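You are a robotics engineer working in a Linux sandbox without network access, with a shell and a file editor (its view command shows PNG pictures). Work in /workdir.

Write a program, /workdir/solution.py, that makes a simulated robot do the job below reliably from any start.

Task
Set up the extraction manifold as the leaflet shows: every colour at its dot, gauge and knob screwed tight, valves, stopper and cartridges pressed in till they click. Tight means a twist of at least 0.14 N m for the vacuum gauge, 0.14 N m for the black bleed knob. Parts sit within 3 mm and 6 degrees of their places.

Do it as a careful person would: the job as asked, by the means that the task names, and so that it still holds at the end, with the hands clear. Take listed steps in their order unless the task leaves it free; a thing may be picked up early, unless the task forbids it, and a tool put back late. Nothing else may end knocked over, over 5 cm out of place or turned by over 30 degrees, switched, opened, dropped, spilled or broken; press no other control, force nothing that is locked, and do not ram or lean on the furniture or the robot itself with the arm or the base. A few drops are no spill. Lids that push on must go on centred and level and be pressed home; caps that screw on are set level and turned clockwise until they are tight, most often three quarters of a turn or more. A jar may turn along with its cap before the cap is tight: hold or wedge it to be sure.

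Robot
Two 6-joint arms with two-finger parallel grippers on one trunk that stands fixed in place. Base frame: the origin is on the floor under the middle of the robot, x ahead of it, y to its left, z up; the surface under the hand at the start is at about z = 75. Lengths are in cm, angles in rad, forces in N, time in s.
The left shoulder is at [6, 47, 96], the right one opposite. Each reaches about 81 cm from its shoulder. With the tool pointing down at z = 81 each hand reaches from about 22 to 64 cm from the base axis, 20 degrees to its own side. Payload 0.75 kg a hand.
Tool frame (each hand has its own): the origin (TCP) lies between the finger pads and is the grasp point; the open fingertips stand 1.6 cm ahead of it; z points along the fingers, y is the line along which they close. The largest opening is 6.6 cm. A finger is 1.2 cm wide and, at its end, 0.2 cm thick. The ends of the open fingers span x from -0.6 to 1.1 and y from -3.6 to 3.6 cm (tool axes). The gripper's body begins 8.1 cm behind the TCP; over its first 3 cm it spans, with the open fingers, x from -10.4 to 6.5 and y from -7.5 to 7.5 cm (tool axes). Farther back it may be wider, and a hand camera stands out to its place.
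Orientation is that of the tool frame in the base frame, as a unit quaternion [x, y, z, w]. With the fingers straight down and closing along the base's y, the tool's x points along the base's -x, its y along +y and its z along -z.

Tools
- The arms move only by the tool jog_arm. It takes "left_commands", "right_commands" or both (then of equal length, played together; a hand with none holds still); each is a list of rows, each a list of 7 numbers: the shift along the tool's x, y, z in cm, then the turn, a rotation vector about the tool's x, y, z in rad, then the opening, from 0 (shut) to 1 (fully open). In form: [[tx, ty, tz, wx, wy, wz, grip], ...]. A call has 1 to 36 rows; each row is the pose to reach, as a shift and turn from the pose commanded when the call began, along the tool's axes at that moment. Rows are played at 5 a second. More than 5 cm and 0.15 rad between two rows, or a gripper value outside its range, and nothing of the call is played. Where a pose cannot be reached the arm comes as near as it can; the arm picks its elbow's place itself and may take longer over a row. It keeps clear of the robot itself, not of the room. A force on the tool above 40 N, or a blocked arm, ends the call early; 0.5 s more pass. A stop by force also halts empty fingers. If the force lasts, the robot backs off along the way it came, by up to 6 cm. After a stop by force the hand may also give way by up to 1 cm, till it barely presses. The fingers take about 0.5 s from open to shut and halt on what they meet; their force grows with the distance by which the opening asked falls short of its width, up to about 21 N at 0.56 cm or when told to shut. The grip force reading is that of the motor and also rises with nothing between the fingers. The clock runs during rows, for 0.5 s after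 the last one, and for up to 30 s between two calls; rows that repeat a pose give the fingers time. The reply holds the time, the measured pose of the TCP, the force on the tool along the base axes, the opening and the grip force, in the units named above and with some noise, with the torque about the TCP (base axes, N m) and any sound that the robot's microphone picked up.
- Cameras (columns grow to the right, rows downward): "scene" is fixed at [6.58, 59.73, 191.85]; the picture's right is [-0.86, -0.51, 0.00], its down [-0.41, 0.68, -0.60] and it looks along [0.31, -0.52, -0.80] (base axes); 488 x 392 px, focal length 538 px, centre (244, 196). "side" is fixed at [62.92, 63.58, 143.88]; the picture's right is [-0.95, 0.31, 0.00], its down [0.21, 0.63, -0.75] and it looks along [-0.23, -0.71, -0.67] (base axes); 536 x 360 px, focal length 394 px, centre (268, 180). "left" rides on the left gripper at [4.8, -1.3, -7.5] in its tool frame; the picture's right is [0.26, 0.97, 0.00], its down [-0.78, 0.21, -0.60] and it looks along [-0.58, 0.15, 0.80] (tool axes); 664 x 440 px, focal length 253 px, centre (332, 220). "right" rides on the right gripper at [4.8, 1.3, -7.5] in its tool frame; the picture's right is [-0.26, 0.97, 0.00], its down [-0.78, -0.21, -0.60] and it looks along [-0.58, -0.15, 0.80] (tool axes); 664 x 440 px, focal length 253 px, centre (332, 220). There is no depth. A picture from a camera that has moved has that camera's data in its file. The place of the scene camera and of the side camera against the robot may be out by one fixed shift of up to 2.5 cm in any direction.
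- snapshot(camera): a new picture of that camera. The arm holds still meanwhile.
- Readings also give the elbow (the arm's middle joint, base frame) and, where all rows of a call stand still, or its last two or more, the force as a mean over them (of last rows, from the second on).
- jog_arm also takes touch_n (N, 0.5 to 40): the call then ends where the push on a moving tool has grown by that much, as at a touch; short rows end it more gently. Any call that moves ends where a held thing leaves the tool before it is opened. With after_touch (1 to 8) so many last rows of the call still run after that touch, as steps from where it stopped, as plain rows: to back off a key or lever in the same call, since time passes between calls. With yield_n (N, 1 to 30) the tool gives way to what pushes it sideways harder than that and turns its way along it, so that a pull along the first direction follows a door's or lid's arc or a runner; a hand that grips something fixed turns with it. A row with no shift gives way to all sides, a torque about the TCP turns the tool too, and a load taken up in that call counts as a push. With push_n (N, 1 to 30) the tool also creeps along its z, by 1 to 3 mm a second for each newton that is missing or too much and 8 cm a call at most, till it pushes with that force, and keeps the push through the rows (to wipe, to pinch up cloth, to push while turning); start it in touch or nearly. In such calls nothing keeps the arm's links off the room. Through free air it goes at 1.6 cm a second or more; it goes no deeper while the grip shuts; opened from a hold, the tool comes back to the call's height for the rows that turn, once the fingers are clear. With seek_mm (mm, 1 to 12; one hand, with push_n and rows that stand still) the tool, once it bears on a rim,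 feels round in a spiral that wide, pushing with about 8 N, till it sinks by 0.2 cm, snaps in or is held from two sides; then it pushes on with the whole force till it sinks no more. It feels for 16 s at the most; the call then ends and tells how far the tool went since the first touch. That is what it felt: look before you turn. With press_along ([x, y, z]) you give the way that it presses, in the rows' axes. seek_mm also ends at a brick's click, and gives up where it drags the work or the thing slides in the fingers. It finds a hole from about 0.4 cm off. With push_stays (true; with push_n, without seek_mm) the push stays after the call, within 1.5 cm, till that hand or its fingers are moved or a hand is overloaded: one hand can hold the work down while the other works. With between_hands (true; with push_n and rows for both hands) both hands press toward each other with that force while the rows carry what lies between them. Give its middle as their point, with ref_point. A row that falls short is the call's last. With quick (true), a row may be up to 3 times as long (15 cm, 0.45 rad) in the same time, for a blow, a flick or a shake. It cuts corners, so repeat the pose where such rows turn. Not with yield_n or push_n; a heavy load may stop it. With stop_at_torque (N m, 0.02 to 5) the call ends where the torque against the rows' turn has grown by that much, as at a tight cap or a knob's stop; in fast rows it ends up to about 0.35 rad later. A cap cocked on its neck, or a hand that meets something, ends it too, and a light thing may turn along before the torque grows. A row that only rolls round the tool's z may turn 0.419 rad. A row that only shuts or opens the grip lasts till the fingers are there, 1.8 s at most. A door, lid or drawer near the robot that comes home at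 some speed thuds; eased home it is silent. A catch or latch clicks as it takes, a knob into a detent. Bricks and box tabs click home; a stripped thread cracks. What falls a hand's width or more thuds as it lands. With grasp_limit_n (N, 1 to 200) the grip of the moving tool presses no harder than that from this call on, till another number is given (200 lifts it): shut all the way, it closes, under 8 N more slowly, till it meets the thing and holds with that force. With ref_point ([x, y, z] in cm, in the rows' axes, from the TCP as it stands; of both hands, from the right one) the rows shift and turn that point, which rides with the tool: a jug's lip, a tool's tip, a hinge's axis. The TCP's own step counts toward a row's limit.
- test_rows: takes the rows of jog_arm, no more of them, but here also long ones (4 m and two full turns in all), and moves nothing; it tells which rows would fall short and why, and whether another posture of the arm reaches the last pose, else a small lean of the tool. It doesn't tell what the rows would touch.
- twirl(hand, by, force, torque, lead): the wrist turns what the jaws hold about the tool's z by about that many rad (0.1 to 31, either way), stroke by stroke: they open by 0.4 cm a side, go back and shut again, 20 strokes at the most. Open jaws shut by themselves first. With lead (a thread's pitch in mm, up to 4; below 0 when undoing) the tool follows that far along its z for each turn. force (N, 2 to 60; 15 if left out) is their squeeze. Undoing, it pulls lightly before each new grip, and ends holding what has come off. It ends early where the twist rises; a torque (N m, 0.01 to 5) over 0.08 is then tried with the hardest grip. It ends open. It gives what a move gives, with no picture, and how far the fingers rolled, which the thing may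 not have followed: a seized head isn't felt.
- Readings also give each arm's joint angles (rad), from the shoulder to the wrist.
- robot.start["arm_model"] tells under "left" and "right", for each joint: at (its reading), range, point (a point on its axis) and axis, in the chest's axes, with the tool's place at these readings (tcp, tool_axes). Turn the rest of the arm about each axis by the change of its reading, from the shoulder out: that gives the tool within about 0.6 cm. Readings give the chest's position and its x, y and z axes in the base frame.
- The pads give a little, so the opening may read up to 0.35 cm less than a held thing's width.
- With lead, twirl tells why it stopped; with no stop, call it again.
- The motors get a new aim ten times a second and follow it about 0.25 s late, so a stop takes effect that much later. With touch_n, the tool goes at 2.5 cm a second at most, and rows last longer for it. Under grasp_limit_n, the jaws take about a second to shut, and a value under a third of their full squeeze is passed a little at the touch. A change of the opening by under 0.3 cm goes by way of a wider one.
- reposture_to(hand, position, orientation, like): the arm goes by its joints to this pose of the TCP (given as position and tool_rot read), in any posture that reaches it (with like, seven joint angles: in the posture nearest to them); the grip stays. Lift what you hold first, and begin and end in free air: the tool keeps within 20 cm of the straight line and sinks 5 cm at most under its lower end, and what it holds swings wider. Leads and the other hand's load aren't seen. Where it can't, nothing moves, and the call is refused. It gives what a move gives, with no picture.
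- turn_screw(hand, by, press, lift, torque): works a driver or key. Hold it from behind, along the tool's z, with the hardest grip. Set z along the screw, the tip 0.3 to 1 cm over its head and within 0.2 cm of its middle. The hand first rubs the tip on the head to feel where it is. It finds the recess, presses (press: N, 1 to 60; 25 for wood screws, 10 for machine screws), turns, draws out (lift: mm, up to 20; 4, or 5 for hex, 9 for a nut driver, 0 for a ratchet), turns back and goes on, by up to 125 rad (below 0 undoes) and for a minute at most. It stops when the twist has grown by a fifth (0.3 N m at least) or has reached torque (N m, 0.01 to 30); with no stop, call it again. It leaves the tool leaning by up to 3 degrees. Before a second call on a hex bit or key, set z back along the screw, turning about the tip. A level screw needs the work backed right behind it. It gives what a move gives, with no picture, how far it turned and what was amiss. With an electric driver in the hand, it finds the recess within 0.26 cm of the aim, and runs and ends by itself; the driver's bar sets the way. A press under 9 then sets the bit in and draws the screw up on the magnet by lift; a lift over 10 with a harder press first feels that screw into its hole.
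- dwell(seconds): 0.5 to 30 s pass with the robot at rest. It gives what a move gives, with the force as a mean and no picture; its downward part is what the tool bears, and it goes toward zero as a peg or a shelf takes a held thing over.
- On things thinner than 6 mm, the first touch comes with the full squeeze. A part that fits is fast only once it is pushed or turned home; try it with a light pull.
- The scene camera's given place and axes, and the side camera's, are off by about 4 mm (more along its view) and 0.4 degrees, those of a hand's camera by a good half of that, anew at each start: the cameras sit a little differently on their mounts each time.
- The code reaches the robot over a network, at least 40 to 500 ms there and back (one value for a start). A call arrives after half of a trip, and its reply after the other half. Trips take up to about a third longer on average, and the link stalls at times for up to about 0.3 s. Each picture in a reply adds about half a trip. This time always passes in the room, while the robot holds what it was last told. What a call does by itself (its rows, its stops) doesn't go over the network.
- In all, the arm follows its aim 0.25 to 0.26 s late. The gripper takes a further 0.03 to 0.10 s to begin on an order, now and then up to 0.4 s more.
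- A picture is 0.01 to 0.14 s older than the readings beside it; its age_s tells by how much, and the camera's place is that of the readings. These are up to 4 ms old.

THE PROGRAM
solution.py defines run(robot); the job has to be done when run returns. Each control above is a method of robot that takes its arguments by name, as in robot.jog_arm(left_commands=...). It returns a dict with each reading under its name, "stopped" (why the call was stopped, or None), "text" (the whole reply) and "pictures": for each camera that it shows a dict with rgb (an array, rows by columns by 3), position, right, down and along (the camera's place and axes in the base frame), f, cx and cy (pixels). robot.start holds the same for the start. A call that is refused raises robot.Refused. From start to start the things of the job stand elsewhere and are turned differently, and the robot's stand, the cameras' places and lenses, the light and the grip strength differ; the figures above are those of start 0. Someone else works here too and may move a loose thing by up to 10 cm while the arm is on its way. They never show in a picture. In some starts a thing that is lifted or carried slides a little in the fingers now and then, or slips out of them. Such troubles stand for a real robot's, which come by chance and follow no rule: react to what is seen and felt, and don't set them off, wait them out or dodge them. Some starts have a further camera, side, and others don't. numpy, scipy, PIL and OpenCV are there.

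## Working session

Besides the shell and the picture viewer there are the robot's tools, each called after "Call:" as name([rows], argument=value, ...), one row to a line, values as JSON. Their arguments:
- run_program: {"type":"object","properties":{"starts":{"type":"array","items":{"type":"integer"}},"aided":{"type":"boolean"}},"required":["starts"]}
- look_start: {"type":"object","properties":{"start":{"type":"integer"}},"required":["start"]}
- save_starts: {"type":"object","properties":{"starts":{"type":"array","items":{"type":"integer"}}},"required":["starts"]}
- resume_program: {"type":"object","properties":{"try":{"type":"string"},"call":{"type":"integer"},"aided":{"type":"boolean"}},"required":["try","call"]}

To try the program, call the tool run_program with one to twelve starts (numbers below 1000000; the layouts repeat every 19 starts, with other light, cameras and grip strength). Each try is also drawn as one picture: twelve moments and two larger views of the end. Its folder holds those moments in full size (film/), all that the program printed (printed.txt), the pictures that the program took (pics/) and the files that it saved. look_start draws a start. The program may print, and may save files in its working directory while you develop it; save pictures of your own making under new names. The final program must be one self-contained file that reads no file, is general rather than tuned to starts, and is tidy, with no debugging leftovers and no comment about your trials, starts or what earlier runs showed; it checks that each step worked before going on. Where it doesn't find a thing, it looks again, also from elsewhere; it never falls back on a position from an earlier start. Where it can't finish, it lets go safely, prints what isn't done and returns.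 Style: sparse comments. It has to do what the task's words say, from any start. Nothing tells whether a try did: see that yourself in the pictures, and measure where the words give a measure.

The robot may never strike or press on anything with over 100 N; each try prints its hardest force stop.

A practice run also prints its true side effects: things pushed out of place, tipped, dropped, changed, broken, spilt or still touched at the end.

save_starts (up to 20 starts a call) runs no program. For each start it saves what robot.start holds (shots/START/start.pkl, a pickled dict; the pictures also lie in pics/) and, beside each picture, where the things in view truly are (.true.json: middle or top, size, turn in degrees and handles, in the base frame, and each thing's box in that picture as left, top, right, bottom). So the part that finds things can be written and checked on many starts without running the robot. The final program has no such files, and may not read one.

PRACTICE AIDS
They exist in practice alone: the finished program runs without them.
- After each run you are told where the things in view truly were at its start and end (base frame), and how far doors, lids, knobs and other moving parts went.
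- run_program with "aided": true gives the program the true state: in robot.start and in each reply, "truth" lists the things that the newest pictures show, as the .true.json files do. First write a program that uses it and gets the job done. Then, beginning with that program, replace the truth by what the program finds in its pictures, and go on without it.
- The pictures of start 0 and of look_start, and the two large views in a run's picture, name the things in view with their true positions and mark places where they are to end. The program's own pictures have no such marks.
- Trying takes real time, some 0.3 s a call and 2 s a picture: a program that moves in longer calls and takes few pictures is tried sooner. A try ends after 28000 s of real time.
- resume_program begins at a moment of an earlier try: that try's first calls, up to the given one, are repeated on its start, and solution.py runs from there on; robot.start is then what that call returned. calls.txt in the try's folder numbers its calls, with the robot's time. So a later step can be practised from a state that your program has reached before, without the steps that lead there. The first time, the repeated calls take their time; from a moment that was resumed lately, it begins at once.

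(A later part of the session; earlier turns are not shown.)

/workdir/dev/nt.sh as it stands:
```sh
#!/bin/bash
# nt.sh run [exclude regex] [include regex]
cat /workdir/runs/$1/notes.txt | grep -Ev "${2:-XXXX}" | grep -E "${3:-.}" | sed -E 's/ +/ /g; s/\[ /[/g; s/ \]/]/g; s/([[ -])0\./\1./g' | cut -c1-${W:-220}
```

Call:
run_program(starts=[2,101,103,104])

```text
start 2: the program ran to its end; ended at 562 s after 342 calls; force stops 0; side effects: none; picture: runs/024_start2/film.png
truly, at the start (base frame, cm): glass vacuum chamber middle [41.7, -18.2, 80.5], turned -111.0 degrees; white tube rack middle [66.6, -23.7, 79.3], turned -91.0 degrees; manifold lid middle [63.0, 1.2, 76.7], turned -95.0 degrees; red banded collection tube middle [60.8, 18.5, 79.8], turned -90.0 degrees; yellow banded collection tube middle [49.4, 18.5, 79.8], turned -90.0 degrees; green banded collection tube middle [64.6, 18.5, 79.8], turned -90.0 degrees; blue banded collection tube middle [53.2, 18.5, 79.8], turned -90.0 degrees; purple banded collection tube middle [57.0, 18.5, 79.8], turned -90.0 degrees; red flow valve middle [51.8, -43.0, 77.4], turned -90.0 degrees; red banded sorbent cartridge middle [65.1, -50.5, 78.8], turned -90.0 degrees; yellow flow valve middle [63.2, -43.0, 77.4], turned -90.0 degrees; yellow banded sorbent cartridge middle [57.5, -50.5, 78.8], turned -90.0 degrees; green flow valve middle [48.0, -43.0, 77.4], turned -90.0 degrees; green banded sorbent cartridge middle [53.7, -50.5, 78.8], turned -90.0 degrees; blue flow valve middle [67.0, -43.0, 77.4], turned -90.0 degrees; blue banded sorbent cartridge middle [61.3, -50.5, 78.8], turned -90.0 degrees
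truly, at the end (base frame, cm): glass vacuum chamber middle [26.6, -2.5, 80.5], turned -96.0 degrees; white tube rack middle [26.9, -2.1, 80.3], turned -96.0 degrees; manifold lid middle [63.0, 1.2, 76.7], turned -95.0 degrees; red banded collection tube middle [60.8, 18.5, 79.8], turned -90.0 degrees; yellow banded collection tube middle [49.4, 18.5, 79.8], turned -90.0 degrees; green banded collection tube middle [64.6, 18.5, 79.8], turned -90.0 degrees; blue banded collection tube middle [53.2, 18.5, 79.8], turned -90.0 degrees; purple banded collection tube middle [57.0, 18.5, 79.8], turned -90.0 degrees; red flow valve middle [51.8, -43.0, 77.4], turned -90.0 degrees; red banded sorbent cartridge middle [65.1, -50.5, 78.8], turned -90.0 degrees; yellow flow valve middle [63.2, -43.0, 77.4], turned -90.0 degrees; yellow banded sorbent cartridge middle [57.5, -50.5, 78.8], turned -90.0 degrees; green flow valve middle [48.0, -43.0, 77.4], turned -90.0 degrees; green banded sorbent cartridge middle [53.7, -50.5, 78.8], turned -90.0 degrees; blue flow valve middle [67.0, -43.0, 77.4], turned -90.0 degrees; blue banded sorbent cartridge middle [61.3, -50.5, 78.8], turned -90.0 degrees
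setting the rack in: the rack slipped out of the fingers
setting the rack in: the rack was not where expected
setting the rack in: the rack was not where expected
setting the rack in: the rack was not where expected
NOT DONE setting the rack in

start 101: the program ran to its end; ended at 510 s after 307 calls; force stops 1, the hardest at 40 N; side effects: none; picture: runs/024_start101/film.png
truly, at the start (base frame, cm): glass vacuum chamber middle [35.1, -14.7, 80.5], turned 8.0 degrees; white tube rack middle [60.6, -15.5, 79.3], turned -103.0 degrees; manifold lid middle [47.3, 4.6, 76.7], turned 176.0 degrees; red banded collection tube middle [60.8, 28.5, 79.8], turned -90.0 degrees; yellow banded collection tube middle [49.4, 28.5, 79.8], turned -90.0 degrees; green banded collection tube middle [64.6, 28.5, 79.8], turned -90.0 degrees; blue banded collection tube middle [53.2, 28.5, 79.8], turned -90.0 degrees; purple banded collection tube middle [57.0, 28.5, 79.8], turned -90.0 degrees; red flow valve middle [51.8, -33.0, 77.4], turned -90.0 degrees; red banded sorbent cartridge middle [65.1, -40.5, 78.8], turned -90.0 degrees; yellow flow valve middle [63.2, -33.0, 77.4], turned -90.0 degrees; yellow banded sorbent cartridge middle [57.5, -40.5, 78.8], turned -90.0 degrees; green flow valve middle [48.0, -33.0, 77.4], turned -90.0 degrees; green banded sorbent cartridge middle [53.7, -40.5, 78.8], turned -90.0 degrees; blue flow valve middle [67.0, -33.0, 77.4], turned -90.0 degrees; blue banded sorbent cartridge middle [61.3, -40.5, 78.8], turned -90.0 degrees
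truly, at the end (base frame, cm): glass vacuum chamber middle [24.9, -5.6, 80.5], turned -93.0 degrees; white tube rack middle [24.9, -5.1, 80.3], turned -94.0 degrees; manifold lid middle [47.3, 4.6, 76.7], turned 176.0 degrees; red banded collection tube middle [60.8, 28.5, 79.8], turned -90.0 degrees; yellow banded collection tube middle [49.4, 28.5, 79.8], turned -90.0 degrees; green banded collection tube middle [64.6, 28.5, 79.8], turned -90.0 degrees; blue banded collection tube middle [53.2, 28.5, 79.8], turned -90.0 degrees; purple banded collection tube middle [57.0, 28.5, 79.8], turned -90.0 degrees; red flow valve middle [51.8, -33.0, 77.4], turned -90.0 degrees; red banded sorbent cartridge middle [65.1, -40.5, 78.8], turned -90.0 degrees; yellow flow valve middle [63.2, -33.0, 77.4], turned -90.0 degrees; yellow banded sorbent cartridge middle [57.5, -40.5, 78.8], turned -90.0 degrees; green flow valve middle [48.0, -33.0, 77.4], turned -90.0 degrees; green banded sorbent cartridge middle [53.7, -40.5, 78.8], turned -90.0 degrees; blue flow valve middle [67.0, -33.0, 77.4], turned -90.0 degrees; blue banded sorbent cartridge middle [61.3, -40.5, 78.8], turned -90.0 degrees
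setting the rack in: the right arm was stopped: stopped in row 6 (right hand): the arm was blocked (hand on something outside); the commanded pose is now the measured one
setting the rack in: the right arm was stopped: stopped in row 3 (right hand): the force on the tool passed its limit at 40 N (the readings are from after the stop); the commanded pose is now the measured one
setting the rack in: the chamber is not to be seen
setting the rack in: the chamber is not to be seen
NOT DONE setting the rack in

start 103: the program ran to its end; ended at 1036 s after 691 calls; force stops 0; side effects: none; picture: runs/024_start103/film.png
truly, at the start (base frame, cm): glass vacuum chamber middle [39.3, -13.7, 80.5], turned 57.0 degrees; white tube rack middle [63.5, -15.4, 79.3], turned -94.0 degrees; manifold lid middle [63.1, 12.0, 76.7], turned -88.0 degrees; red banded collection tube middle [60.8, 28.5, 79.8], turned -90.0 degrees; yellow banded collection tube middle [49.4, 28.5, 79.8], turned -90.0 degrees; green banded collection tube middle [64.6, 28.5, 79.8], turned -90.0 degrees; blue banded collection tube middle [53.2, 28.5, 79.8], turned -90.0 degrees; purple banded collection tube middle [57.0, 28.5, 79.8], turned -90.0 degrees; red flow valve middle [51.8, -33.0, 77.4], turned -90.0 degrees; red banded sorbent cartridge middle [65.1, -40.5, 78.8], turned -90.0 degrees; yellow flow valve middle [63.2, -33.0, 77.4], turned -90.0 degrees; yellow banded sorbent cartridge middle [57.5, -40.5, 78.8], turned -90.0 degrees; green flow valve middle [48.0, -33.0, 77.4], turned -90.0 degrees; green banded sorbent cartridge middle [53.7, -40.5, 78.8], turned -90.0 degrees; blue flow valve middle [67.0, -33.0, 77.4], turned -90.0 degrees; blue banded sorbent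 cartridge middle [61.3, -40.5, 78.8], turned -90.0 degrees
truly, at the end (base frame, cm): glass vacuum chamber middle [26.2, -1.6, 80.5], turned 98.0 degrees; white tube rack middle [26.2, -1.8, 80.3], turned 98.0 degrees; manifold lid middle [26.2, -2.0, 87.0], turned 98.0 degrees; red banded collection tube middle [27.5, -9.6, 80.8], turned -147.0 degrees; yellow banded collection tube middle [27.0, -6.4, 80.8], turned -137.0 degrees; green banded collection tube middle [26.4, -3.2, 80.8], turned -140.0 degrees; blue banded collection tube middle [26.1, -0.1, 80.8], turned -137.0 degrees; purple banded collection tube middle [25.6, 3.0, 80.8], turned -137.0 degrees; red banded sorbent cartridge middle [27.3, -10.0, 93.8], turned -24.0 degrees; yellow banded sorbent cartridge middle [26.9, -6.8, 93.9], turned -28.0 degrees; green banded sorbent cartridge middle [26.4, -3.6, 93.9], turned -27.0 degrees; blue banded sorbent cartridge middle [25.9, -0.5, 93.8], turned -23.0 degrees; purple flow valve middle [25.5, 2.7, 89.6], turned -37.0 degrees; purple banded sorbent cartridge middle [25.5, 2.7, 93.8], turned -34.0 degrees; black port stopper middle [25.0, 5.9, 89.3], turned -35.0 degrees; vacuum gauge middle [23.8, 14.4, 83.8], turned -71.0 degrees
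pressing the yellow valve in: the yellow valve is not in its place
pressing the yellow valve in: the yellow valve is lost
pressing the yellow valve in: the yellow valve is lost
pressing the yellow valve in: the yellow valve is lost
NOT DONE pressing the yellow valve in

start 104: the program ran to its end; ended at 635 s after 362 calls; force stops 0; side effects: none; picture: runs/024_start104/film.png
truly, at the start (base frame, cm): glass vacuum chamber middle [44.5, -9.2, 80.5], turned -94.0 degrees; white tube rack middle [58.5, -14.9, 79.3], turned -94.0 degrees; manifold lid middle [63.8, 13.7, 76.7], turned -87.0 degrees; red banded collection tube middle [60.8, 28.5, 79.8], turned -90.0 degrees; yellow banded collection tube middle [49.4, 28.5, 79.8], turned -90.0 degrees; green banded collection tube middle [64.6, 28.5, 79.8], turned -90.0 degrees; blue banded collection tube middle [53.2, 28.5, 79.8], turned -90.0 degrees; purple banded collection tube middle [57.0, 28.5, 79.8], turned -90.0 degrees; red flow valve middle [51.8, -33.0, 77.4], turned -90.0 degrees; red banded sorbent cartridge middle [65.1, -40.5, 78.8], turned -90.0 degrees; yellow flow valve middle [63.2, -33.0, 77.4], turned -90.0 degrees; yellow banded sorbent cartridge middle [57.5, -40.5, 78.8], turned -90.0 degrees; green flow valve middle [48.0, -33.0, 77.4], turned -90.0 degrees; green banded sorbent cartridge middle [53.7, -40.5, 78.8], turned -90.0 degrees; blue flow valve middle [67.0, -33.0, 77.4], turned -90.0 degrees; blue banded sorbent cartridge middle [61.3, -40.5, 78.8], turned -90.0 degrees
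truly, at the end (base frame, cm): glass vacuum chamber middle [26.4, -2.3, 80.5], turned -97.0 degrees; white tube rack middle [26.4, -2.1, 80.1], turned -97.0 degrees; manifold lid middle [63.8, 13.7, 76.7], turned -87.0 degrees; red banded collection tube middle [60.8, 28.5, 79.8], turned -90.0 degrees; yellow banded collection tube middle [49.4, 28.5, 79.8], turned -90.0 degrees; green banded collection tube middle [64.6, 28.5, 79.8], turned -90.0 degrees; blue banded collection tube middle [53.2, 28.5, 79.8], turned -90.0 degrees; purple banded collection tube middle [57.0, 28.5, 79.8], turned -90.0 degrees; red flow valve middle [51.8, -33.0, 77.4], turned -90.0 degrees; red banded sorbent cartridge middle [65.1, -40.5, 78.8], turned -90.0 degrees; yellow flow valve middle [63.2, -33.0, 77.4], turned -90.0 degrees; yellow banded sorbent cartridge middle [57.5, -40.5, 78.8], turned -90.0 degrees; green flow valve middle [48.0, -33.0, 77.4], turned -90.0 degrees; green banded sorbent cartridge middle [53.7, -40.5, 78.8], turned -90.0 degrees; blue flow valve middle [67.0, -33.0, 77.4], turned -90.0 degrees; blue banded sorbent cartridge middle [61.3, -40.5, 78.8], turned -90.0 degrees
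setting the rack in: the rack has moved
setting the rack in: the rack is not to be seen
setting the rack in: the rack is not to be seen
setting the rack in: the rack is not to be seen
NOT DONE setting the rack in
```

```bash
cd /workdir/dev; ls ../runs | tail; ./nt.sh 024_start2 "stroke|locate|look |^[0-9/]* at " | head -120
```

```text
018_start0
019_start0
020_start0
021_start0
022_start0
023_start0
024_start101
024_start103
024_start104
024_start2
0/0 ## 0 finding the things
28/12 mount [.16 -.03 -.02] [.05 .12 .15]
38/16 mount [.16 -.09 -.08] [.06 .12 .15]
38/16 == checkpoint 38 finding the things t=82.9
38/16 ## 1 finding the knob
42/18 == checkpoint 42 finding the knob t=92.7
42/18 ## 2 screwing on the knob
42/18 drag chamber right [-10.97 .27 10.55] 1.57 0 (9.8, 0, 0) [41.49 -17.7 -1.91] [38.24 -17.14 -1.57] 42.86 2
50/20 close .6 .58 21.1
52/20 dragged [-.19 .19 -.33] .58
55/21 drag chamber right [10.97 .27 10.55] 1.57 0 slide [37.05 -14.49 -1.57] [26.5 12. -1.57] 27.78 1
62/23 close .6 .58 21.0
65/23 dragged [.93 -.71 -.14] .72
68/24 drag chamber left [.27 -4.59 10.55] 0 0 slide [28.76 11.27 -1.71] [26.5 12. -1.71] 13.01 1
76/26 close .6 .58 20.5
78/26 dragged [.74 .01 -.1] .58
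81/27 pick knob .0 .0 -.71 -.69
88/29 close 2.8 2.66 20.8
90/30 in hand 0 .17 3 [-.1 . -.05 -. -. .]
92/31 in hand 1 1.0 26 [.05 -.65 . -.01 -.01 .01]
94/32 in hand 0 1.0 27 [-.03 -.04 -.01 . -. .]
95/32 miss [.05 -.04 .37] [-. -. -.01]
96/32 started [.04 -.01 -.2]
153/39 >> jog_arm stopped in row 7 (left hand): the torque grew by the amount asked; the commanded pose is now the measured one
155/39 tighten .01 .03 [.19, .0, .15]
156/39 tighten .0 .04 [.19, .3, .31]
160/40 screwed -.76
160/40 == checkpoint 160 screwing on the knob t=287.7
160/40 ## 3 screwing on the gauge
160/40 pick gauge .6 .07 -.66 -1.22
167/42 close 4.2 4.07 21.3
169/43 in hand 0 .86 26 [.02 .01 .01 -. .01 -.]
171/44 in hand 0 .91 31 [-.03 .04 .09 . .01 -.]
173/45 in hand 0 .91 30 [.01 -.01 .04 -. . .]
174/45 miss [-.06 -.03 .07] [. . .]
175/45 started [-.05 .05 -.62]
208/49 >> jog_arm stopped in row 11 (left hand): the torque grew by the amount asked; the commanded pose is now the measured one
210/49 tighten .0 .04 [.27, .01, .11]
214/50 screwed -.87
214/50 == checkpoint 214 screwing on the gauge t=366.3
214/50 ## 4 setting the rack in
216/51 drag chamber left [-10.97 .27 10.55] 1.57 0 (9.8, 0, 0) [26.94 12.18 -1.72] [26.48 12.24 -1.67] 28.05 2
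223/53 close .6 .58 21.2
225/53 dragged [-.1 .36 -.1] .58
228/54 drag chamber left [-10.97 .27 10.55] 1.57 0 slide [26.67 11.29 -1.69] [26.5 -2.5 -1.69] 15.2 1
235/56 close .6 .58 20.9
237/56 dragged [.77 1.87 -.19] .61
240/57 drag chamber right [5.73 -4.59 10.55] 3.14 0 slide [27.43 -.76 -1.69] [26.5 -2.5 -1.69] 13.48 1
248/59 close .6 .58 21.0
250/59 dragged [.07 .32 -.12] .58
255/61 drag rack right [10.1 -.01 8.24] 1.57 .3 free [65.49 -23.48 -1.58] [54.09 -21.71 -1.58] 18.34 1
262/63 close .4 .36 21.1
264/63 dragged [-.14 .15 -.13] .36
267/64 lift rack right 3.14 [26.5 26.07 .] [29.37 35.11 1.71]
276/67 close 3.9 3.96 21.0
278/68 in hand 0 .73 182 [.01 . -.02 -.01 -. .]
278/68 == checkpoint 278 rack held t=447.4
280/69 in hand 0 .71 173 [-. -. .03 -.01 . .]
282/70 in hand 0 .71 174 [. .03 .03 -.01 -. .]
283/70 == checkpoint 283 dropped rack t=453.4
283/70 TROUBLE setting the rack in the rack slipped out of the fingers
284/70 >> jog_arm stopped in row 1 (right hand): the held thing left the tool; the commanded pose is now the measured one
293/74 drag rack left [-10.1 .27 8.2] 1.57 0 free [27.95 -1.74 -1.69] [38.53 -3.03 -1.69] 94.6 1
302/77 TROUBLE setting the rack in the rack was not where expected
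312/82 drag rack left [-10.1 .27 8.2] 1.57 0 free [27.56 -1.53 -1.69] [38.4 -4.08 -1.69] 99.41 2
321/85 TROUBLE setting the rack in the rack was not where expected
331/90 drag rack left [-10.1 .27 8.2] 1.57 0 free [27.59 -1.63 -1.68] [37.89 -2.6 -1.68] 95.93 1
340/93 TROUBLE setting the rack in the rack was not where expected
340/93 == checkpoint 340 setting the rack in t=556.3
```

```bash
cd /workdir/dev; for r in 101 104; do echo; echo "#### $r"; ./nt.sh 024_start$r "stroke|locate|^[0-9/]* at |^[0-9/]* look " | tail -n +8; done
```

```text
#### 101
41/18 drag chamber right [10.97 .27 10.55] 1.57 0 (-9.8, 0, 0) [35.47 -16.11 .] [25.67 -25.92 -1.57] 36.66 2
49/20 close .6 .57 33.8
52/20 dragged [.21 -.2 -.13] .57
55/21 drag chamber right [10.97 .27 10.55] 1.57 0 slide [25.85 -22.91 -1.56] [26.5 12. -1.56] 18.86 1
62/23 close .6 .57 32.9
65/23 dragged [.39 -.46 -.08] .57
69/24 pick knob .0 .0 -.57 -.75
76/26 close 2.8 2.63 32.9
78/27 in hand 0 .87 15 [.01 .01 -.01 . -. -.]
80/28 in hand 0 1.0 26 [.04 -.02 -.01 -. -. .]
82/29 in hand 0 1.0 26 [-.03 . -. . . -.]
83/29 miss [.05 .06 .23] [-.01 -.01 .]
84/29 started [.02 .02 -.15]
142/36 >> jog_arm stopped in row 9 (left hand): the torque grew by the amount asked; the commanded pose is now the measured one
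144/36 tighten .0 .03 [.59, .18, .2]
148/37 screwed -.75
148/37 == checkpoint 148 screwing on the knob t=274.1
148/37 ## 3 screwing on the gauge
148/37 pick gauge .0 .0 -.5 -1.18
155/39 close 4.2 4.03 33.2
157/40 in hand 0 .85 29 [.01 .02 .04 . .01 -.]
159/41 in hand 0 .95 36 [-.03 .01 .01 . -. -.]
161/42 in hand 0 .93 33 [-.04 -.01 -.03 . . .]
162/42 miss [-.27 .06 -.01] [. .01 -.]
164/43 in hand 0 .91 33 [.03 -.01 . . -. .]
166/44 in hand 0 .92 33 [.01 -.02 .06 . . .]
167/44 miss [.02 .17 .1] [.01 . -.]
168/44 started [-.59 .05 -.66]
203/48 >> jog_arm stopped in row 7 (left hand): the torque grew by the amount asked; the commanded pose is now the measured one
205/48 tighten .0 .03 [-.3, -.09, .09]
209/49 screwed -.86
209/49 == checkpoint 209 screwing on the gauge t=366.4
209/49 ## 4 setting the rack in
211/50 drag chamber left [-10.97 .27 10.55] 1.57 0 slide [26.68 10.48 -1.6] [26.5 -2.5 -1.6] 15.17 1
218/52 close .6 .57 32.4
220/52 dragged [.66 1.3 .11] .6
226/54 drag rack right [10.1 .27 8.2] 1.57 0 free [60.73 -15.46 -1.79] [54.1 -17.13 -1.79] 15.43 1
233/56 close .4 .34 32.9
235/56 dragged [.15 .16 .36] .34
238/57 lift rack right 3.14 [22.78 .] [25.74 2.51]
247/60 close 3.9 3.98 32.8
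249/61 in hand 0 .8 204 [-. -.1 .07 -.01 -.01 -.]
249/61 == checkpoint 249 rack held t=420.3
251/62 in hand 0 .77 196 [.01 .02 -.03 -.01 -. -.]
253/63 in hand 0 .78 200 [. -. .03 . -. -.]
254/63 miss [-.02 -.07 -.24] [-.01 .01 -.]
255/63 entered [-.11 -.09 -1.72]
256/63 down [-.02 -.1 -9.42] 3.95
258/63 open 3.98
259/63 >> jog_arm stops so far: 1 | stopped in row 6 (right hand): the arm was blocked (hand on something outside); the commanded pose is now the measured one
259/63 TROUBLE setting the rack in the right arm was stopped: stopped in row 6 (right hand): the arm was blocked (hand on something outside); the commanded pose is now the measured one
260/63 >> jog_arm stops so far: 1
261/63 >> jog_arm stops so far: 2, the hardest at 40 N | stopped in row 3 (right hand): the force on the tool passed its limit at 40 N (the readings are from after the stop); the commanded pose is now the measured one
261/63 TROUBLE setting the rack in the right arm was stopped: stopped in row 3 (right hand): the force on the tool passed its limit at 40 N (the readings are from after the stop); the commanded pose is now the measured o
262/63 >> jog_arm stops so far: 2, the hardest at 40 N
263/63 >> jog_arm stops so far: 2, the hardest at 40 N
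265/64 >> jog_arm stops so far: 2, the hardest at 40 N
267/65 >> jog_arm stops so far: 2, the hardest at 40 N
269/66 >> jog_arm stops so far: 2, the hardest at 40 N
271/67 >> jog_arm stops so far: 2, the hardest at 40 N
273/68 >> jog_arm stops so far: 2, the hardest at 40 N
275/69 >> jog_arm stops so far: 2, the hardest at 40 N
276/69 >> jog_arm stops so far: 2, the hardest at 40 N
278/70 >> jog_arm stops so far: 2, the hardest at 40 N
280/71 >> jog_arm stops so far: 2, the hardest at 40 N
282/72 >> jog_arm stops so far: 2, the hardest at 40 N
283/73 TROUBLE setting the rack in the chamber is not to be seen
284/73 >> jog_arm stops so far: 2, the hardest at 40 N
285/73 >> jog_arm stops so far: 2, the hardest at 40 N
287/74 >> jog_arm stops so far: 2, the hardest at 40 N
289/75 >> jog_arm stops so far: 2, the hardest at 40 N
291/76 >> jog_arm stops so far: 2, the hardest at 40 N
293/77 >> jog_arm stops so far: 2, the hardest at 40 N
295/78 >> jog_arm stops so far: 2, the hardest at 40 N
297/79 >> jog_arm stops so far: 2, the hardest at 40 N
298/79 >> jog_arm stops so far: 2, the hardest at 40 N
300/80 >> jog_arm stops so far: 2, the hardest at 40 N
302/81 >> jog_arm stops so far: 2, the hardest at 40 N
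304/82 >> jog_arm stops so far: 2, the hardest at 40 N
305/83 TROUBLE setting the rack in the chamber is not to be seen
305/83 == checkpoint 305 setting the rack in t=505.7
306/83 >> jog_arm stops so far: 2, the hardest at 40 N
307/83 >> jog_arm stops so far: 2, the hardest at 40 N

#### 104
45/20 drag chamber right [5.73 4.59 10.55] 3.14 0 slide [42.74 -7.8 -1.64] [28.6 9.72 -1.64] 30.81 2
53/22 close .6 .56 28.2
55/22 dragged [1.37 -1.01 -.32] .56
58/23 drag chamber left [-5.73 -4.59 10.55] 0 0 slide [30.02 9.1 -1.67] [26.5 12. -1.67] 15.52 1
66/25 close .6 .56 28.1
68/25 dragged [.39 -. -.01] .6
71/26 pick knob .0 .0 -.58 -.71
78/28 close 2.8 2.64 27.6
80/29 in hand 1 .95 19 [.05 .01 -.07 . .01 -.]
82/30 in hand 0 1.0 26 [.03 .01 .02 . -. -.]
84/31 in hand 0 .95 25 [.01 -.01 .04 . . .]
85/31 miss [-.13 .02 .34] [. . -.]
86/31 started [-.09 .1 -.21]
144/38 >> jog_arm stopped in row 8 (left hand): the torque grew by the amount asked; the commanded pose is now the measured one
146/38 tighten .01 .03 [.25, .27, .25]
150/39 screwed -.76
150/39 == checkpoint 150 screwing on the knob t=292.1
150/39 ## 3 screwing on the gauge
150/39 pick gauge .0 .0 -.52 -1.2
157/41 close 4.2 4.04 27.6
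159/42 in hand 0 .8 28 [-.04 -.01 .02 . .01 .]
161/43 in hand 0 .92 34 [.01 -. -. . -. .]
163/44 in hand 0 .89 32 [.04 . .07 . . -.]
164/44 miss [-.11 .22 -.08] [.01 .01 -.]
166/45 in hand 0 .91 32 [-.04 -.03 -.06 . . .]
168/46 in hand 0 .94 33 [.01 -.02 .02 . -. .]
169/46 miss [-.03 .22 -.14] [. . -.01]
171/47 in hand 0 .92 32 [-.03 -.01 -.1 . . .]
173/48 in hand 0 .93 32 [.06 .02 .05 . -.01 -.]
174/48 miss [-.01 .06 .22] [-. . -.01]
175/48 started [-.2 .24 -.29]
210/52 >> jog_arm stopped in row 5 (left hand): the torque grew by the amount asked; the commanded pose is now the measured one
212/52 tighten .0 .03 [-.28, -.19, .17]
216/53 screwed -.87
216/53 == checkpoint 216 screwing on the gauge t=395.5
216/53 ## 4 setting the rack in
218/54 drag chamber right [10.97 .27 10.55] 1.57 0 slide [26.22 11.08 -1.71] [26.5 -2.5 -1.71] 15.56 1
226/56 close .6 .56 27.7
228/56 dragged [-.42 .31 -.15] .56
233/58 drag rack right [10.1 .27 8.2] 1.57 0 free [57.43 -15.69 -1.65] [50.8 -17.36 -1.65] 13.62 1
240/60 close .4 .36 28.2
242/60 dragged [-.07 -.2 -.17] .36
245/61 lift rack right 3.14 [21.4 20.99 .] [24.34 29.91 1.47]
252/64 TROUBLE setting the rack in the rack has moved
256/66 lift rack right 3.14 [26.78 26.39 .09] [29.82 35.32 2.59]
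265/69 close 3.9 3.96 28.1
267/70 in hand 0 .87 204 [.03 -.05 .02 -.01 -.01 -.]
267/70 == checkpoint 267 rack held t=474.4
269/71 in hand 0 .86 205 [.01 -. -.01 -.01 . .]
271/72 in hand 0 .82 195 [-.03 . .02 -.01 . .]
272/72 miss [.1 -.09 .36] [-.01 . .]
273/72 entered [-.01 .11 -.4]
274/72 leaned [-.16 .18 -.68]
276/73 in hand 0 .67 159 [.01 .02 -.27 .01 .01 .01]
278/74 in hand 0 .69 164 [.05 -.01 .14 .01 . -.]
279/74 miss [.03 .04 .36] [. -. .]
280/74 entered [-.18 .02 -.64]
281/74 leaned [-.36 .08 -.93]
282/74 down [-.61 -.12 -9.3] .96
284/74 open 2.56
287/75 seat rack .14 19 [.07 .86 .04] [.07 .93 -.16] [.88 -.18 -.06 -.01 .05 -.]
289/76 seat rack .2 23 [-.28 -.06 .44] [-.28 .33 .29] [.17 .26 .37 -.01 .01 -.02]
291/77 seat rack .16 22 [.09 -.2 .09] [.09 -.17 -.32] [-.19 -.07 -.12 -.03 -.01 -.]
312/87 TROUBLE setting the rack in the rack is not to be seen
336/98 TROUBLE setting the rack in the rack is not to be seen
360/109 TROUBLE setting the rack in the rack is not to be seen
360/109 == checkpoint 360 setting the rack in t=630.5
```

```bash
cd /workdir/dev; ./nt.sh 024_start103 "stroke|locate|^[0-9/]* at |^[0-9/]* look |in hand|checkpoint|close" | tail -n +8 | cut -c1-150
```

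```text
62/25 drag chamber right [-10.97 -.27 10.55] 4.71 0 slide [31.75 -10.8 1.7] [26.5 12. 1.7] 16.84 1
71/27 dragged [.95 -.91 -.01] .59
75/28 pick knob .0 .0 -.59 -1.14
89/33 miss [.04 -. .3] [-. . -.]
90/33 started [.11 .3 -.23]
155/40 >> jog_arm stops so far: 1 | stopped in row 3 (left hand): the arm was blocked (hand on something outside); the commanded pose is now the measu
157/41 >> jog_arm stops so far: 1
159/42 >> jog_arm stops so far: 1
160/42 >> jog_arm stops so far: 1
161/42 >> jog_arm stops so far: 1
162/42 >> jog_arm stops so far: 1
163/42 >> jog_arm stops so far: 1 | stopped in row 3 (left hand): the torque grew by the amount asked; the commanded pose is now the measured one
164/42 >> jog_arm stops so far: 1
165/42 >> jog_arm stops so far: 1
165/42 tighten .01 .03 [-.35, -.13, .11]
166/42 >> jog_arm stops so far: 1
166/42 tighten .01 .03 [-.3, -.12, .15]
167/42 >> jog_arm stops so far: 1
167/42 tighten .01 .03 [-.26, -.17, .15]
168/42 >> jog_arm stops so far: 1
168/42 tighten .01 .03 [-.36, -.18, .18]
169/42 >> jog_arm stops so far: 1
169/42 tighten .01 .02 [-.18, -.02, .19]
170/42 >> jog_arm stops so far: 1
170/42 tighten .01 .03 [-.26, -.11, .2]
171/42 >> jog_arm stops so far: 1
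172/42 >> jog_arm stops so far: 1
173/42 >> jog_arm stops so far: 1
174/43 screwed -.83
174/43 ## 3 screwing on the gauge
174/43 drag chamber right [-10.97 -.27 10.55] 4.71 0 (9.8, 0, 0) [25.22 8.66 1.81] [22.89 8.38 1.57] 27.05 2
175/43 >> jog_arm stops so far: 1
176/43 >> jog_arm stops so far: 1
177/43 >> jog_arm stops so far: 1
179/44 >> jog_arm stops so far: 1
181/45 >> jog_arm stops so far: 1
182/45 >> jog_arm stops so far: 1
183/45 >> jog_arm stops so far: 1
184/45 >> jog_arm stops so far: 1
184/45 dragged [.29 -.34 -.36] .59
185/45 >> jog_arm stops so far: 1
186/45 >> jog_arm stops so far: 1
187/46 drag chamber right [-5.73 4.59 10.55] 0 0 slide [23.38 8.38 1.58] [26.5 12. 1.58] 13.09 1
188/46 >> jog_arm stops so far: 1
189/46 >> jog_arm stops so far: 1
191/47 >> jog_arm stops so far: 1
193/48 >> jog_arm stops so far: 1
194/48 >> jog_arm stops so far: 1
195/48 >> jog_arm stops so far: 1
196/48 >> jog_arm stops so far: 1
196/48 dragged [-.87 -.16 -.17] .59
197/48 >> jog_arm stops so far: 1
198/48 >> jog_arm stops so far: 1
200/49 >> jog_arm stops so far: 1
200/49 pick gauge .0 .0 -.52 -.77
201/49 >> jog_arm stops so far: 1
202/49 >> jog_arm stops so far: 1
204/50 >> jog_arm stops so far: 1
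206/51 >> jog_arm stops so far: 1
207/51 >> jog_arm stops so far: 1
208/51 >> jog_arm stops so far: 1
210/52 >> jog_arm stops so far: 1
212/53 >> jog_arm stops so far: 1
214/54 >> jog_arm stops so far: 1
214/54 miss [-.04 .01 .31] [. .01 -.01]
215/54 >> jog_arm stops so far: 1
215/54 started [-.72 .15 -.58]
216/54 >> jog_arm stops so far: 1
217/54 >> jog_arm stops so far: 1
218/54 >> jog_arm stops so far: 1
219/54 >> jog_arm stops so far: 1
221/55 >> jog_arm stops so far: 1
222/55 >> jog_arm stops so far: 1
223/55 >> jog_arm stops so far: 1
224/55 >> jog_arm stops so far: 1
225/55 >> jog_arm stops so far: 1
226/55 >> jog_arm stops so far: 1
227/55 >> jog_arm stops so far: 1
228/55 >> jog_arm stops so far: 1
230/56 >> jog_arm stops so far: 1
232/57 >> jog_arm stops so far: 1
233/57 >> jog_arm stops so far: 1
234/57 >> jog_arm stops so far: 1
235/57 >> jog_arm stops so far: 1
236/57 >> jog_arm stops so far: 1
237/57 >> jog_arm stops so far: 1
238/57 >> jog_arm stops so far: 1
239/57 >> jog_arm stops so far: 1
241/58 >> jog_arm stops so far: 1
242/58 >> jog_arm stops so far: 1
243/58 >> jog_arm stops so far: 1
244/58 >> jog_arm stops so far: 1
245/58 >> jog_arm stops so far: 1
246/58 >> jog_arm stops so far: 1
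247/58 >> jog_arm stops so far: 1
248/58 >> jog_arm stops so far: 1
250/59 >> jog_arm stops so far: 1
251/59 >> jog_arm stops so far: 1
252/59 >> jog_arm stops so far: 1 | stopped in row 11 (left hand): the torque grew by the amount asked; the commanded pose is now the measured one
253/59 >> jog_arm stops so far: 1
254/59 >> jog_arm stops so far: 1
254/59 tighten .01 .03 [-.05, -.35, .21]
255/59 >> jog_arm stops so far: 1
256/59 >> jog_arm stops so far: 1
257/59 >> jog_arm stops so far: 1
258/60 screwed -.68
258/60 ## 4 setting the rack in
259/60 >> jog_arm stops so far: 1
260/61 drag chamber right [-10.97 -.27 10.55] 4.71 0 slide [24.52 10.37 1.68] [26.5 -2.5 1.68] 15.19 1
261/61 >> jog_arm stops so far: 1
262/61 >> jog_arm stops so far: 1
263/61 >> jog_arm stops so far: 1
265/62 >> jog_arm stops so far: 1
267/63 >> jog_arm stops so far: 1
268/63 >> jog_arm stops so far: 1
269/63 >> jog_arm stops so far: 1
270/63 >> jog_arm stops so far: 1
270/63 dragged [-.15 .24 -.35] .59
271/63 >> jog_arm stops so far: 1
272/63 >> jog_arm stops so far: 1
274/64 >> jog_arm stops so far: 1
275/65 drag rack right [10.1 -.01 8.24] 1.57 .3 free [62.37 -15.77 -1.65] [51.58 -13.3 -1.45] 16.43 1
276/65 >> jog_arm stops so far: 1
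277/65 >> jog_arm stops so far: 1
279/66 >> jog_arm stops so far: 1
281/67 >> jog_arm stops so far: 1
282/67 >> jog_arm stops so far: 1
283/67 >> jog_arm stops so far: 1
284/67 >> jog_arm stops so far: 1
284/67 dragged [-.04 -.1 -.09] .35
285/67 >> jog_arm stops so far: 1
286/67 >> jog_arm stops so far: 1
287/68 lift rack right 0 [17.98 . .] [22.26 3.42 6.71]
288/68 >> jog_arm stops so far: 1
290/69 >> jog_arm stops so far: 1
291/69 >> jog_arm stops so far: 1
293/70 >> jog_arm stops so far: 1
295/71 >> jog_arm stops so far: 1
296/71 >> jog_arm stops so far: 1
297/71 >> jog_arm stops so far: 1
299/72 >> jog_arm stops so far: 1
300/72 >> jog_arm stops so far: 1
302/73 >> jog_arm stops so far: 1
304/74 >> jog_arm stops so far: 1
304/74 miss [-.09 -.01 .38] [. . .]
305/74 >> jog_arm stops so far: 1
305/74 entered [.02 -.09 -1.25]
306/74 >> jog_arm stops so far: 1
306/74 down [.06 -.05 -9.2] 3.99
307/74 >> jog_arm stops so far: 1
308/74 >> jog_arm stops so far: 1
308/74 open 4.3
309/74 >> jog_arm stops so far: 1
310/74 >> jog_arm stops so far: 1
311/75 seat rack .75 99 [.03 .1 -.13] [.03 -.02 -.33] [-.04 .02 -.23 .01 . .01]
312/76 ## 5 setting the red tube in
313/76 >> jog_arm stops so far: 1
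313/76 pick red tube 2.9 .35 -.33 -1.32
314/76 >> jog_arm stops so far: 1
315/76 >> jog_arm stops so far: 1
317/77 >> jog_arm stops so far: 1
319/78 >> jog_arm stops so far: 1
320/78 >> jog_arm stops so far: 1
321/78 >> jog_arm stops so far: 1
323/79 >> jog_arm stops so far: 1
325/80 >> jog_arm stops so far: 1
327/81 >> jog_arm stops so far: 1
327/81 miss [.08 .06 .25] [. -. -.01]
328/81 >> jog_arm stops so far: 1
328/81 entered [-.03 -.04 -1.63]
329/81 >> jog_arm stops so far: 1
329/81 down [.09 -.03 -4.81]
330/81 >> jog_arm stops so far: 1
331/81 >> jog_arm stops so far: 1
332/81 >> jog_arm stops so far: 1
333/82 ## 6 setting the yellow tube in
333/82 pick yellow tube 1.1 .14 -.41 -1.2
334/82 >> jog_arm stops so far: 1
335/82 >> jog_arm stops so far: 1
337/83 >> jog_arm stops so far: 1
339/84 >> jog_arm stops so far: 1
340/84 >> jog_arm stops so far: 1
341/84 >> jog_arm stops so far: 1
343/85 >> jog_arm stops so far: 1
345/86 >> jog_arm stops so far: 1
347/87 >> jog_arm stops so far: 1
347/87 miss [.05 -.03 .33] [-. -. .]
348/87 >> jog_arm stops so far: 1
348/87 entered [-.05 -.05 -1.51]
349/87 >> jog_arm stops so far: 1
349/87 down [.13 .05 -4.87]
350/87 >> jog_arm stops so far: 1
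351/87 >> jog_arm stops so far: 1
352/87 >> jog_arm stops so far: 1
353/88 ## 7 setting the green tube in
353/88 pick green tube 2.2 .28 -.31 -1.19
354/88 >> jog_arm stops so far: 1
355/88 >> jog_arm stops so far: 1
357/89 >> jog_arm stops so far: 1
359/90 >> jog_arm stops so far: 1
360/90 >> jog_arm stops so far: 1
361/90 >> jog_arm stops so far: 1
363/91 >> jog_arm stops so far: 1
365/92 >> jog_arm stops so far: 1
367/93 >> jog_arm stops so far: 1
367/93 miss [.18 -.06 .39] [-. . .]
368/93 >> jog_arm stops so far: 1
368/93 entered [.39 -.43 -.49]
369/93 >> jog_arm stops so far: 1
369/93 leaned [.11 .08 -1.7]
370/93 >> jog_arm stops so far: 1
370/93 down [.06 .11 -4.94]
371/93 >> jog_arm stops so far: 1
372/93 >> jog_arm stops so far: 1
373/93 >> jog_arm stops so far: 1
374/94 ## 8 setting the blue tube in
374/94 pick blue tube .0 .0 -.38 -1.18
375/94 >> jog_arm stops so far: 1
376/94 >> jog_arm stops so far: 1
378/95 >> jog_arm stops so far: 1
380/96 >> jog_arm stops so far: 1
381/96 >> jog_arm stops so far: 1
382/96 >> jog_arm stops so far: 1
384/97 >> jog_arm stops so far: 1
386/98 >> jog_arm stops so far: 1
388/99 >> jog_arm stops so far: 1
388/99 miss [.08 .02 .36] [. -. .]
389/99 >> jog_arm stops so far: 1
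389/99 entered [-.04 -.02 -1.54]
390/99 >> jog_arm stops so far: 1
390/99 down [.07 .09 -4.97]
391/99 >> jog_arm stops so far: 1
392/99 >> jog_arm stops so far: 1
393/99 >> jog_arm stops so far: 1
394/100 ## 9 setting the purple tube in
394/100 pick purple tube .0 .0 -.35 -1.16
395/100 >> jog_arm stops so far: 1
396/100 >> jog_arm stops so far: 1
398/101 >> jog_arm stops so far: 1
400/102 >> jog_arm stops so far: 1
401/102 >> jog_arm stops so far: 1
402/102 >> jog_arm stops so far: 1
404/103 >> jog_arm stops so far: 1
406/104 >> jog_arm stops so far: 1
408/105 >> jog_arm stops so far: 1
408/105 miss [-.03 -.06 .37] [-. . -.]
409/105 >> jog_arm stops so far: 1
409/105 entered [. -. -1.55]
410/105 >> jog_arm stops so far: 1
410/105 down [.13 .02 -4.88]
411/105 >> jog_arm stops so far: 1
412/105 >> jog_arm stops so far: 1
413/105 >> jog_arm stops so far: 1
414/106 ## 10 setting the lid on
415/106 >> jog_arm stops so far: 1
416/106 >> jog_arm stops so far: 1
418/107 >> jog_arm stops so far: 1
419/107 >> jog_arm stops so far: 1
420/108 drag lid left [-8.12 -.21 4.53] 1.05 .55 free [62.85 11.45 -1.56] [43.02 -5.29 -2.03] 26.64 2
421/108 >> jog_arm stops so far: 1
422/108 >> jog_arm stops so far: 1
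424/109 >> jog_arm stops so far: 1
426/110 >> jog_arm stops so far: 1
427/110 >> jog_arm stops so far: 1
428/110 >> jog_arm stops so far: 1
429/110 >> jog_arm stops so far: 1
430/110 >> jog_arm stops so far: 1
430/110 dragged [.28 .23 -.03] 1.15
431/110 >> jog_arm stops so far: 1
432/110 >> jog_arm stops so far: 1
433/111 lift lid right 3.14 [5.79 2.44 .] [9.62 4.06 5.35]
434/111 >> jog_arm stops so far: 1
435/111 >> jog_arm stops so far: 1
437/112 >> jog_arm stops so far: 1
438/112 >> jog_arm stops so far: 1
440/113 >> jog_arm stops so far: 1
442/114 >> jog_arm stops so far: 1
443/114 >> jog_arm stops so far: 1
444/114 >> jog_arm stops so far: 1
446/115 >> jog_arm stops so far: 1
447/115 >> jog_arm stops so far: 1
449/116 >> jog_arm stops so far: 1
451/117 >> jog_arm stops so far: 1
451/117 miss [-.05 -.11 .17] [-. .01 .]
452/117 >> jog_arm stops so far: 1
452/117 entered [.07 -.06 -.64]
453/117 >> jog_arm stops so far: 1
453/117 down [.06 -.05 -.65] 2.76
454/117 >> jog_arm stops so far: 1
455/117 >> jog_arm stops so far: 1
456/117 >> jog_arm stops so far: 1
457/117 >> jog_arm stops so far: 1
458/117 >> jog_arm stops so far: 1
459/118 seat lid .89 116 [-.05 .01 .2] [-.05 .03 .18] [-.01 -.05 .19 . -. -.]
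460/119 ## 11 pressing the stopper in
460/119 pick stopper .6 .07 .27 1.22
461/119 >> jog_arm stops so far: 1
462/119 >> jog_arm stops so far: 1
464/120 >> jog_arm stops so far: 1
466/121 >> jog_arm stops so far: 1
467/121 >> jog_arm stops so far: 1
468/121 >> jog_arm stops so far: 1
470/122 >> jog_arm stops so far: 1
472/123 >> jog_arm stops so far: 1
474/124 >> jog_arm stops so far: 1
474/124 miss [-.02 -.07 .31] [. . .]
475/124 >> jog_arm heard: snap | stops so far: 1
475/124 entered [.03 -.03 -.8]
475/124 clicked [.03 -.03 -.8]
476/124 >> jog_arm stops so far: 1
477/124 >> jog_arm stops so far: 1
478/124 >> jog_arm stops so far: 1
479/125 ## 12 pressing the purple valve in
479/125 pick purple valve .0 .0 .25 1.2
480/125 >> jog_arm stops so far: 1
481/125 >> jog_arm stops so far: 1
483/126 >> jog_arm stops so far: 1
485/127 >> jog_arm stops so far: 1
486/127 >> jog_arm stops so far: 1
487/127 >> jog_arm stops so far: 1
489/128 >> jog_arm stops so far: 1
491/129 >> jog_arm stops so far: 1
493/130 >> jog_arm stops so far: 1
493/130 miss [-.03 .01 .11] [-. . .]
494/130 >> jog_arm stops so far: 1
494/130 entered [.03 .03 -.18]
495/130 >> jog_arm heard: snap | stops so far: 1
495/130 clicked [.01 . -.79]
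496/130 >> jog_arm stops so far: 1
497/130 >> jog_arm stops so far: 1
498/130 >> jog_arm stops so far: 1
499/131 ## 13 pressing the blue valve in
499/131 pick blue valve 1.7 .21 .22 1.17
500/131 >> jog_arm stops so far: 1
501/131 >> jog_arm stops so far: 1
503/132 >> jog_arm stops so far: 1
505/133 >> jog_arm stops so far: 1
506/133 >> jog_arm stops so far: 1
507/133 >> jog_arm stops so far: 1
509/134 >> jog_arm stops so far: 1
511/135 >> jog_arm stops so far: 1
513/136 >> jog_arm stops so far: 1
513/136 miss [.05 .09 .56] [.01 -. .]
514/136 >> jog_arm stops so far: 1
514/136 entered [. -. -.16]
515/136 >> jog_arm stops so far: 1
516/136 >> jog_arm stops so far: 1
517/136 >> jog_arm heard: snap | stops so far: 1
517/136 clicked [-.13 -.32 -.92]
518/136 >> jog_arm stops so far: 1
519/136 >> jog_arm stops so far: 1
520/136 >> jog_arm stops so far: 1
521/137 ## 14 pressing the green valve in
521/137 pick green valve .0 .0 .32 1.13
522/137 >> jog_arm stops so far: 1
523/137 >> jog_arm stops so far: 1
525/138 >> jog_arm stops so far: 1
527/139 >> jog_arm stops so far: 1
528/139 >> jog_arm stops so far: 1
529/139 >> jog_arm stops so far: 1
531/140 >> jog_arm stops so far: 1
533/141 >> jog_arm stops so far: 1
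535/142 >> jog_arm stops so far: 1
535/142 miss [-.1 -.01 .24] [. -. -.]
536/142 >> jog_arm stops so far: 1
536/142 entered [-.04 -.02 -.2]
537/142 >> jog_arm stops so far: 1
538/142 >> jog_arm heard: snap | stops so far: 1
538/142 clicked [-.08 -.06 -.78]
539/142 >> jog_arm stops so far: 1
540/142 >> jog_arm stops so far: 1
541/142 >> jog_arm stops so far: 1
542/143 ## 15 pressing the yellow valve in
542/143 pick yellow valve .6 .07 .23 1.09
543/143 >> jog_arm stops so far: 1
544/143 >> jog_arm stops so far: 1
546/144 >> jog_arm stops so far: 1
548/145 >> jog_arm stops so far: 1
549/145 >> jog_arm stops so far: 1
550/145 >> jog_arm stops so far: 1
552/146 >> jog_arm stops so far: 1
554/147 >> jog_arm stops so far: 1
556/148 >> jog_arm stops so far: 1
556/148 miss [.08 -.09 .17] [-. -. -.]
557/148 >> jog_arm stops so far: 1
557/148 entered [-.01 -.05 -.19]
558/148 >> jog_arm stops so far: 1
559/148 >> jog_arm stops so far: 1
560/148 >> jog_arm heard: snap | stops so far: 1
560/148 clicked [-.15 -.29 -.8]
561/148 >> jog_arm stops so far: 1
562/148 >> jog_arm stops so far: 1
563/148 >> jog_arm stops so far: 1
565/149 >> jog_arm stops so far: 1
567/150 >> jog_arm stops so far: 1
568/151 TROUBLE pressing the yellow valve in the yellow valve is not in its place
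568/151 TROUBLE pressing the yellow valve in the yellow valve is lost
568/151 TROUBLE pressing the yellow valve in the yellow valve is lost
568/151 TROUBLE pressing the yellow valve in the yellow valve is lost
568/151 ## 16 pressing the red valve in
568/151 pick red valve .0 .0 .29 1.05
569/151 >> jog_arm stops so far: 1
570/151 >> jog_arm stops so far: 1
572/152 >> jog_arm stops so far: 1
574/153 >> jog_arm stops so far: 1
575/153 >> jog_arm stops so far: 1
576/153 >> jog_arm stops so far: 1
578/154 >> jog_arm stops so far: 1
580/155 >> jog_arm stops so far: 1
582/156 >> jog_arm stops so far: 1
582/156 miss [-.01 -.03 .18] [-. -. .01]
583/156 >> jog_arm stops so far: 1
583/156 entered [.05 .02 -.16]
584/156 >> jog_arm stops so far: 1
585/156 >> jog_arm stops so far: 1
586/156 >> jog_arm heard: snap | stops so far: 1
586/156 clicked [-.03 -.01 -.72]
587/156 >> jog_arm stops so far: 1
588/156 >> jog_arm stops so far: 1
589/156 >> jog_arm stops so far: 1
590/157 ## 17 pressing the purple cartridge in
590/157 pick purple cartridge .6 .07 .14 1.2
591/157 >> jog_arm stops so far: 1
592/157 >> jog_arm stops so far: 1
594/158 >> jog_arm stops so far: 1
596/159 >> jog_arm stops so far: 1
597/159 >> jog_arm stops so far: 1
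598/159 >> jog_arm stops so far: 1
600/160 >> jog_arm stops so far: 1
602/161 >> jog_arm stops so far: 1
604/162 >> jog_arm stops so far: 1
604/162 miss [.01 -.02 .72] [. . -.]
605/162 >> jog_arm stops so far: 1
605/162 entered [.02 .15 -.43]
606/162 >> jog_arm heard: snap | stops so far: 1
606/162 clicked [-.08 -.05 -.83]
607/162 >> jog_arm stops so far: 1
608/162 >> jog_arm stops so far: 1
609/162 >> jog_arm stops so far: 1
610/163 ## 18 pressing the blue cartridge in
610/163 pick blue cartridge .1 .0 .11 1.27
611/163 >> jog_arm stops so far: 1
612/163 >> jog_arm stops so far: 1
614/164 >> jog_arm stops so far: 1
616/165 >> jog_arm stops so far: 1
617/165 >> jog_arm stops so far: 1
618/165 >> jog_arm stops so far: 1
620/166 >> jog_arm stops so far: 1
622/167 >> jog_arm stops so far: 1
624/168 >> jog_arm stops so far: 1
624/168 miss [-.05 -.14 -.03] [-. . -.]
625/168 >> jog_arm stops so far: 1
625/168 entered [.01 .04 -.35]
626/168 >> jog_arm heard: snap | stops so far: 1
626/168 clicked [-.02 -.11 -.83]
627/168 >> jog_arm stops so far: 1
628/168 >> jog_arm stops so far: 1
629/168 >> jog_arm stops so far: 1
630/169 ## 19 pressing the green cartridge in
630/169 pick green cartridge .1 .0 .13 1.23
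631/169 >> jog_arm stops so far: 1
632/169 >> jog_arm stops so far: 1
634/170 >> jog_arm stops so far: 1
636/171 >> jog_arm stops so far: 1
637/171 >> jog_arm stops so far: 1
638/171 >> jog_arm stops so far: 1
640/172 >> jog_arm stops so far: 1
642/173 >> jog_arm stops so far: 1
644/174 >> jog_arm stops so far: 1
644/174 miss [-.06 -.07 .19] [-.01 . -.]
645/174 >> jog_arm stops so far: 1
645/174 entered [.02 .04 -.35]
646/174 >> jog_arm heard: snap | stops so far: 1
646/174 clicked [-.04 -.04 -.68]
647/174 >> jog_arm stops so far: 1
648/174 >> jog_arm stops so far: 1
649/174 >> jog_arm stops so far: 1
650/175 ## 20 pressing the yellow cartridge in
650/175 pick yellow cartridge .1 .0 .12 1.19
651/175 >> jog_arm stops so far: 1
652/175 >> jog_arm stops so far: 1
654/176 >> jog_arm stops so far: 1
656/177 >> jog_arm stops so far: 1
657/177 >> jog_arm stops so far: 1
658/177 >> jog_arm stops so far: 1
660/178 >> jog_arm stops so far: 1
662/179 >> jog_arm stops so far: 1
664/180 >> jog_arm stops so far: 1
664/180 miss [-.04 -.13 .14] [-. . -.]
665/180 >> jog_arm heard: snap | stops so far: 1
665/180 entered [.09 .03 -.69]
665/180 clicked [.09 .03 -.69]
666/180 >> jog_arm stops so far: 1
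667/180 >> jog_arm stops so far: 1
668/180 >> jog_arm stops so far: 1
669/181 ## 21 pressing the red cartridge in
669/181 pick red cartridge 1.3 .14 .1 1.25
670/181 >> jog_arm stops so far: 1
671/181 >> jog_arm stops so far: 1
673/182 >> jog_arm stops so far: 1
675/183 >> jog_arm stops so far: 1
676/183 >> jog_arm stops so far: 1
677/183 >> jog_arm stops so far: 1
679/184 >> jog_arm stops so far: 1
681/185 >> jog_arm stops so far: 1
683/186 >> jog_arm stops so far: 1
683/186 miss [.01 -.09 .24] [. . .]
684/186 >> jog_arm stops so far: 1
684/186 entered [.06 .04 -.17]
685/186 >> jog_arm heard: snap | stops so far: 1
685/186 clicked [-.02 -.08 -.66]
686/186 >> jog_arm stops so far: 1
687/186 >> jog_arm stops so far: 1
688/186 >> jog_arm stops so far: 1
690/187 >> jog_arm stops so far: 1
691/187 >> jog_arm stops so far: 1
```

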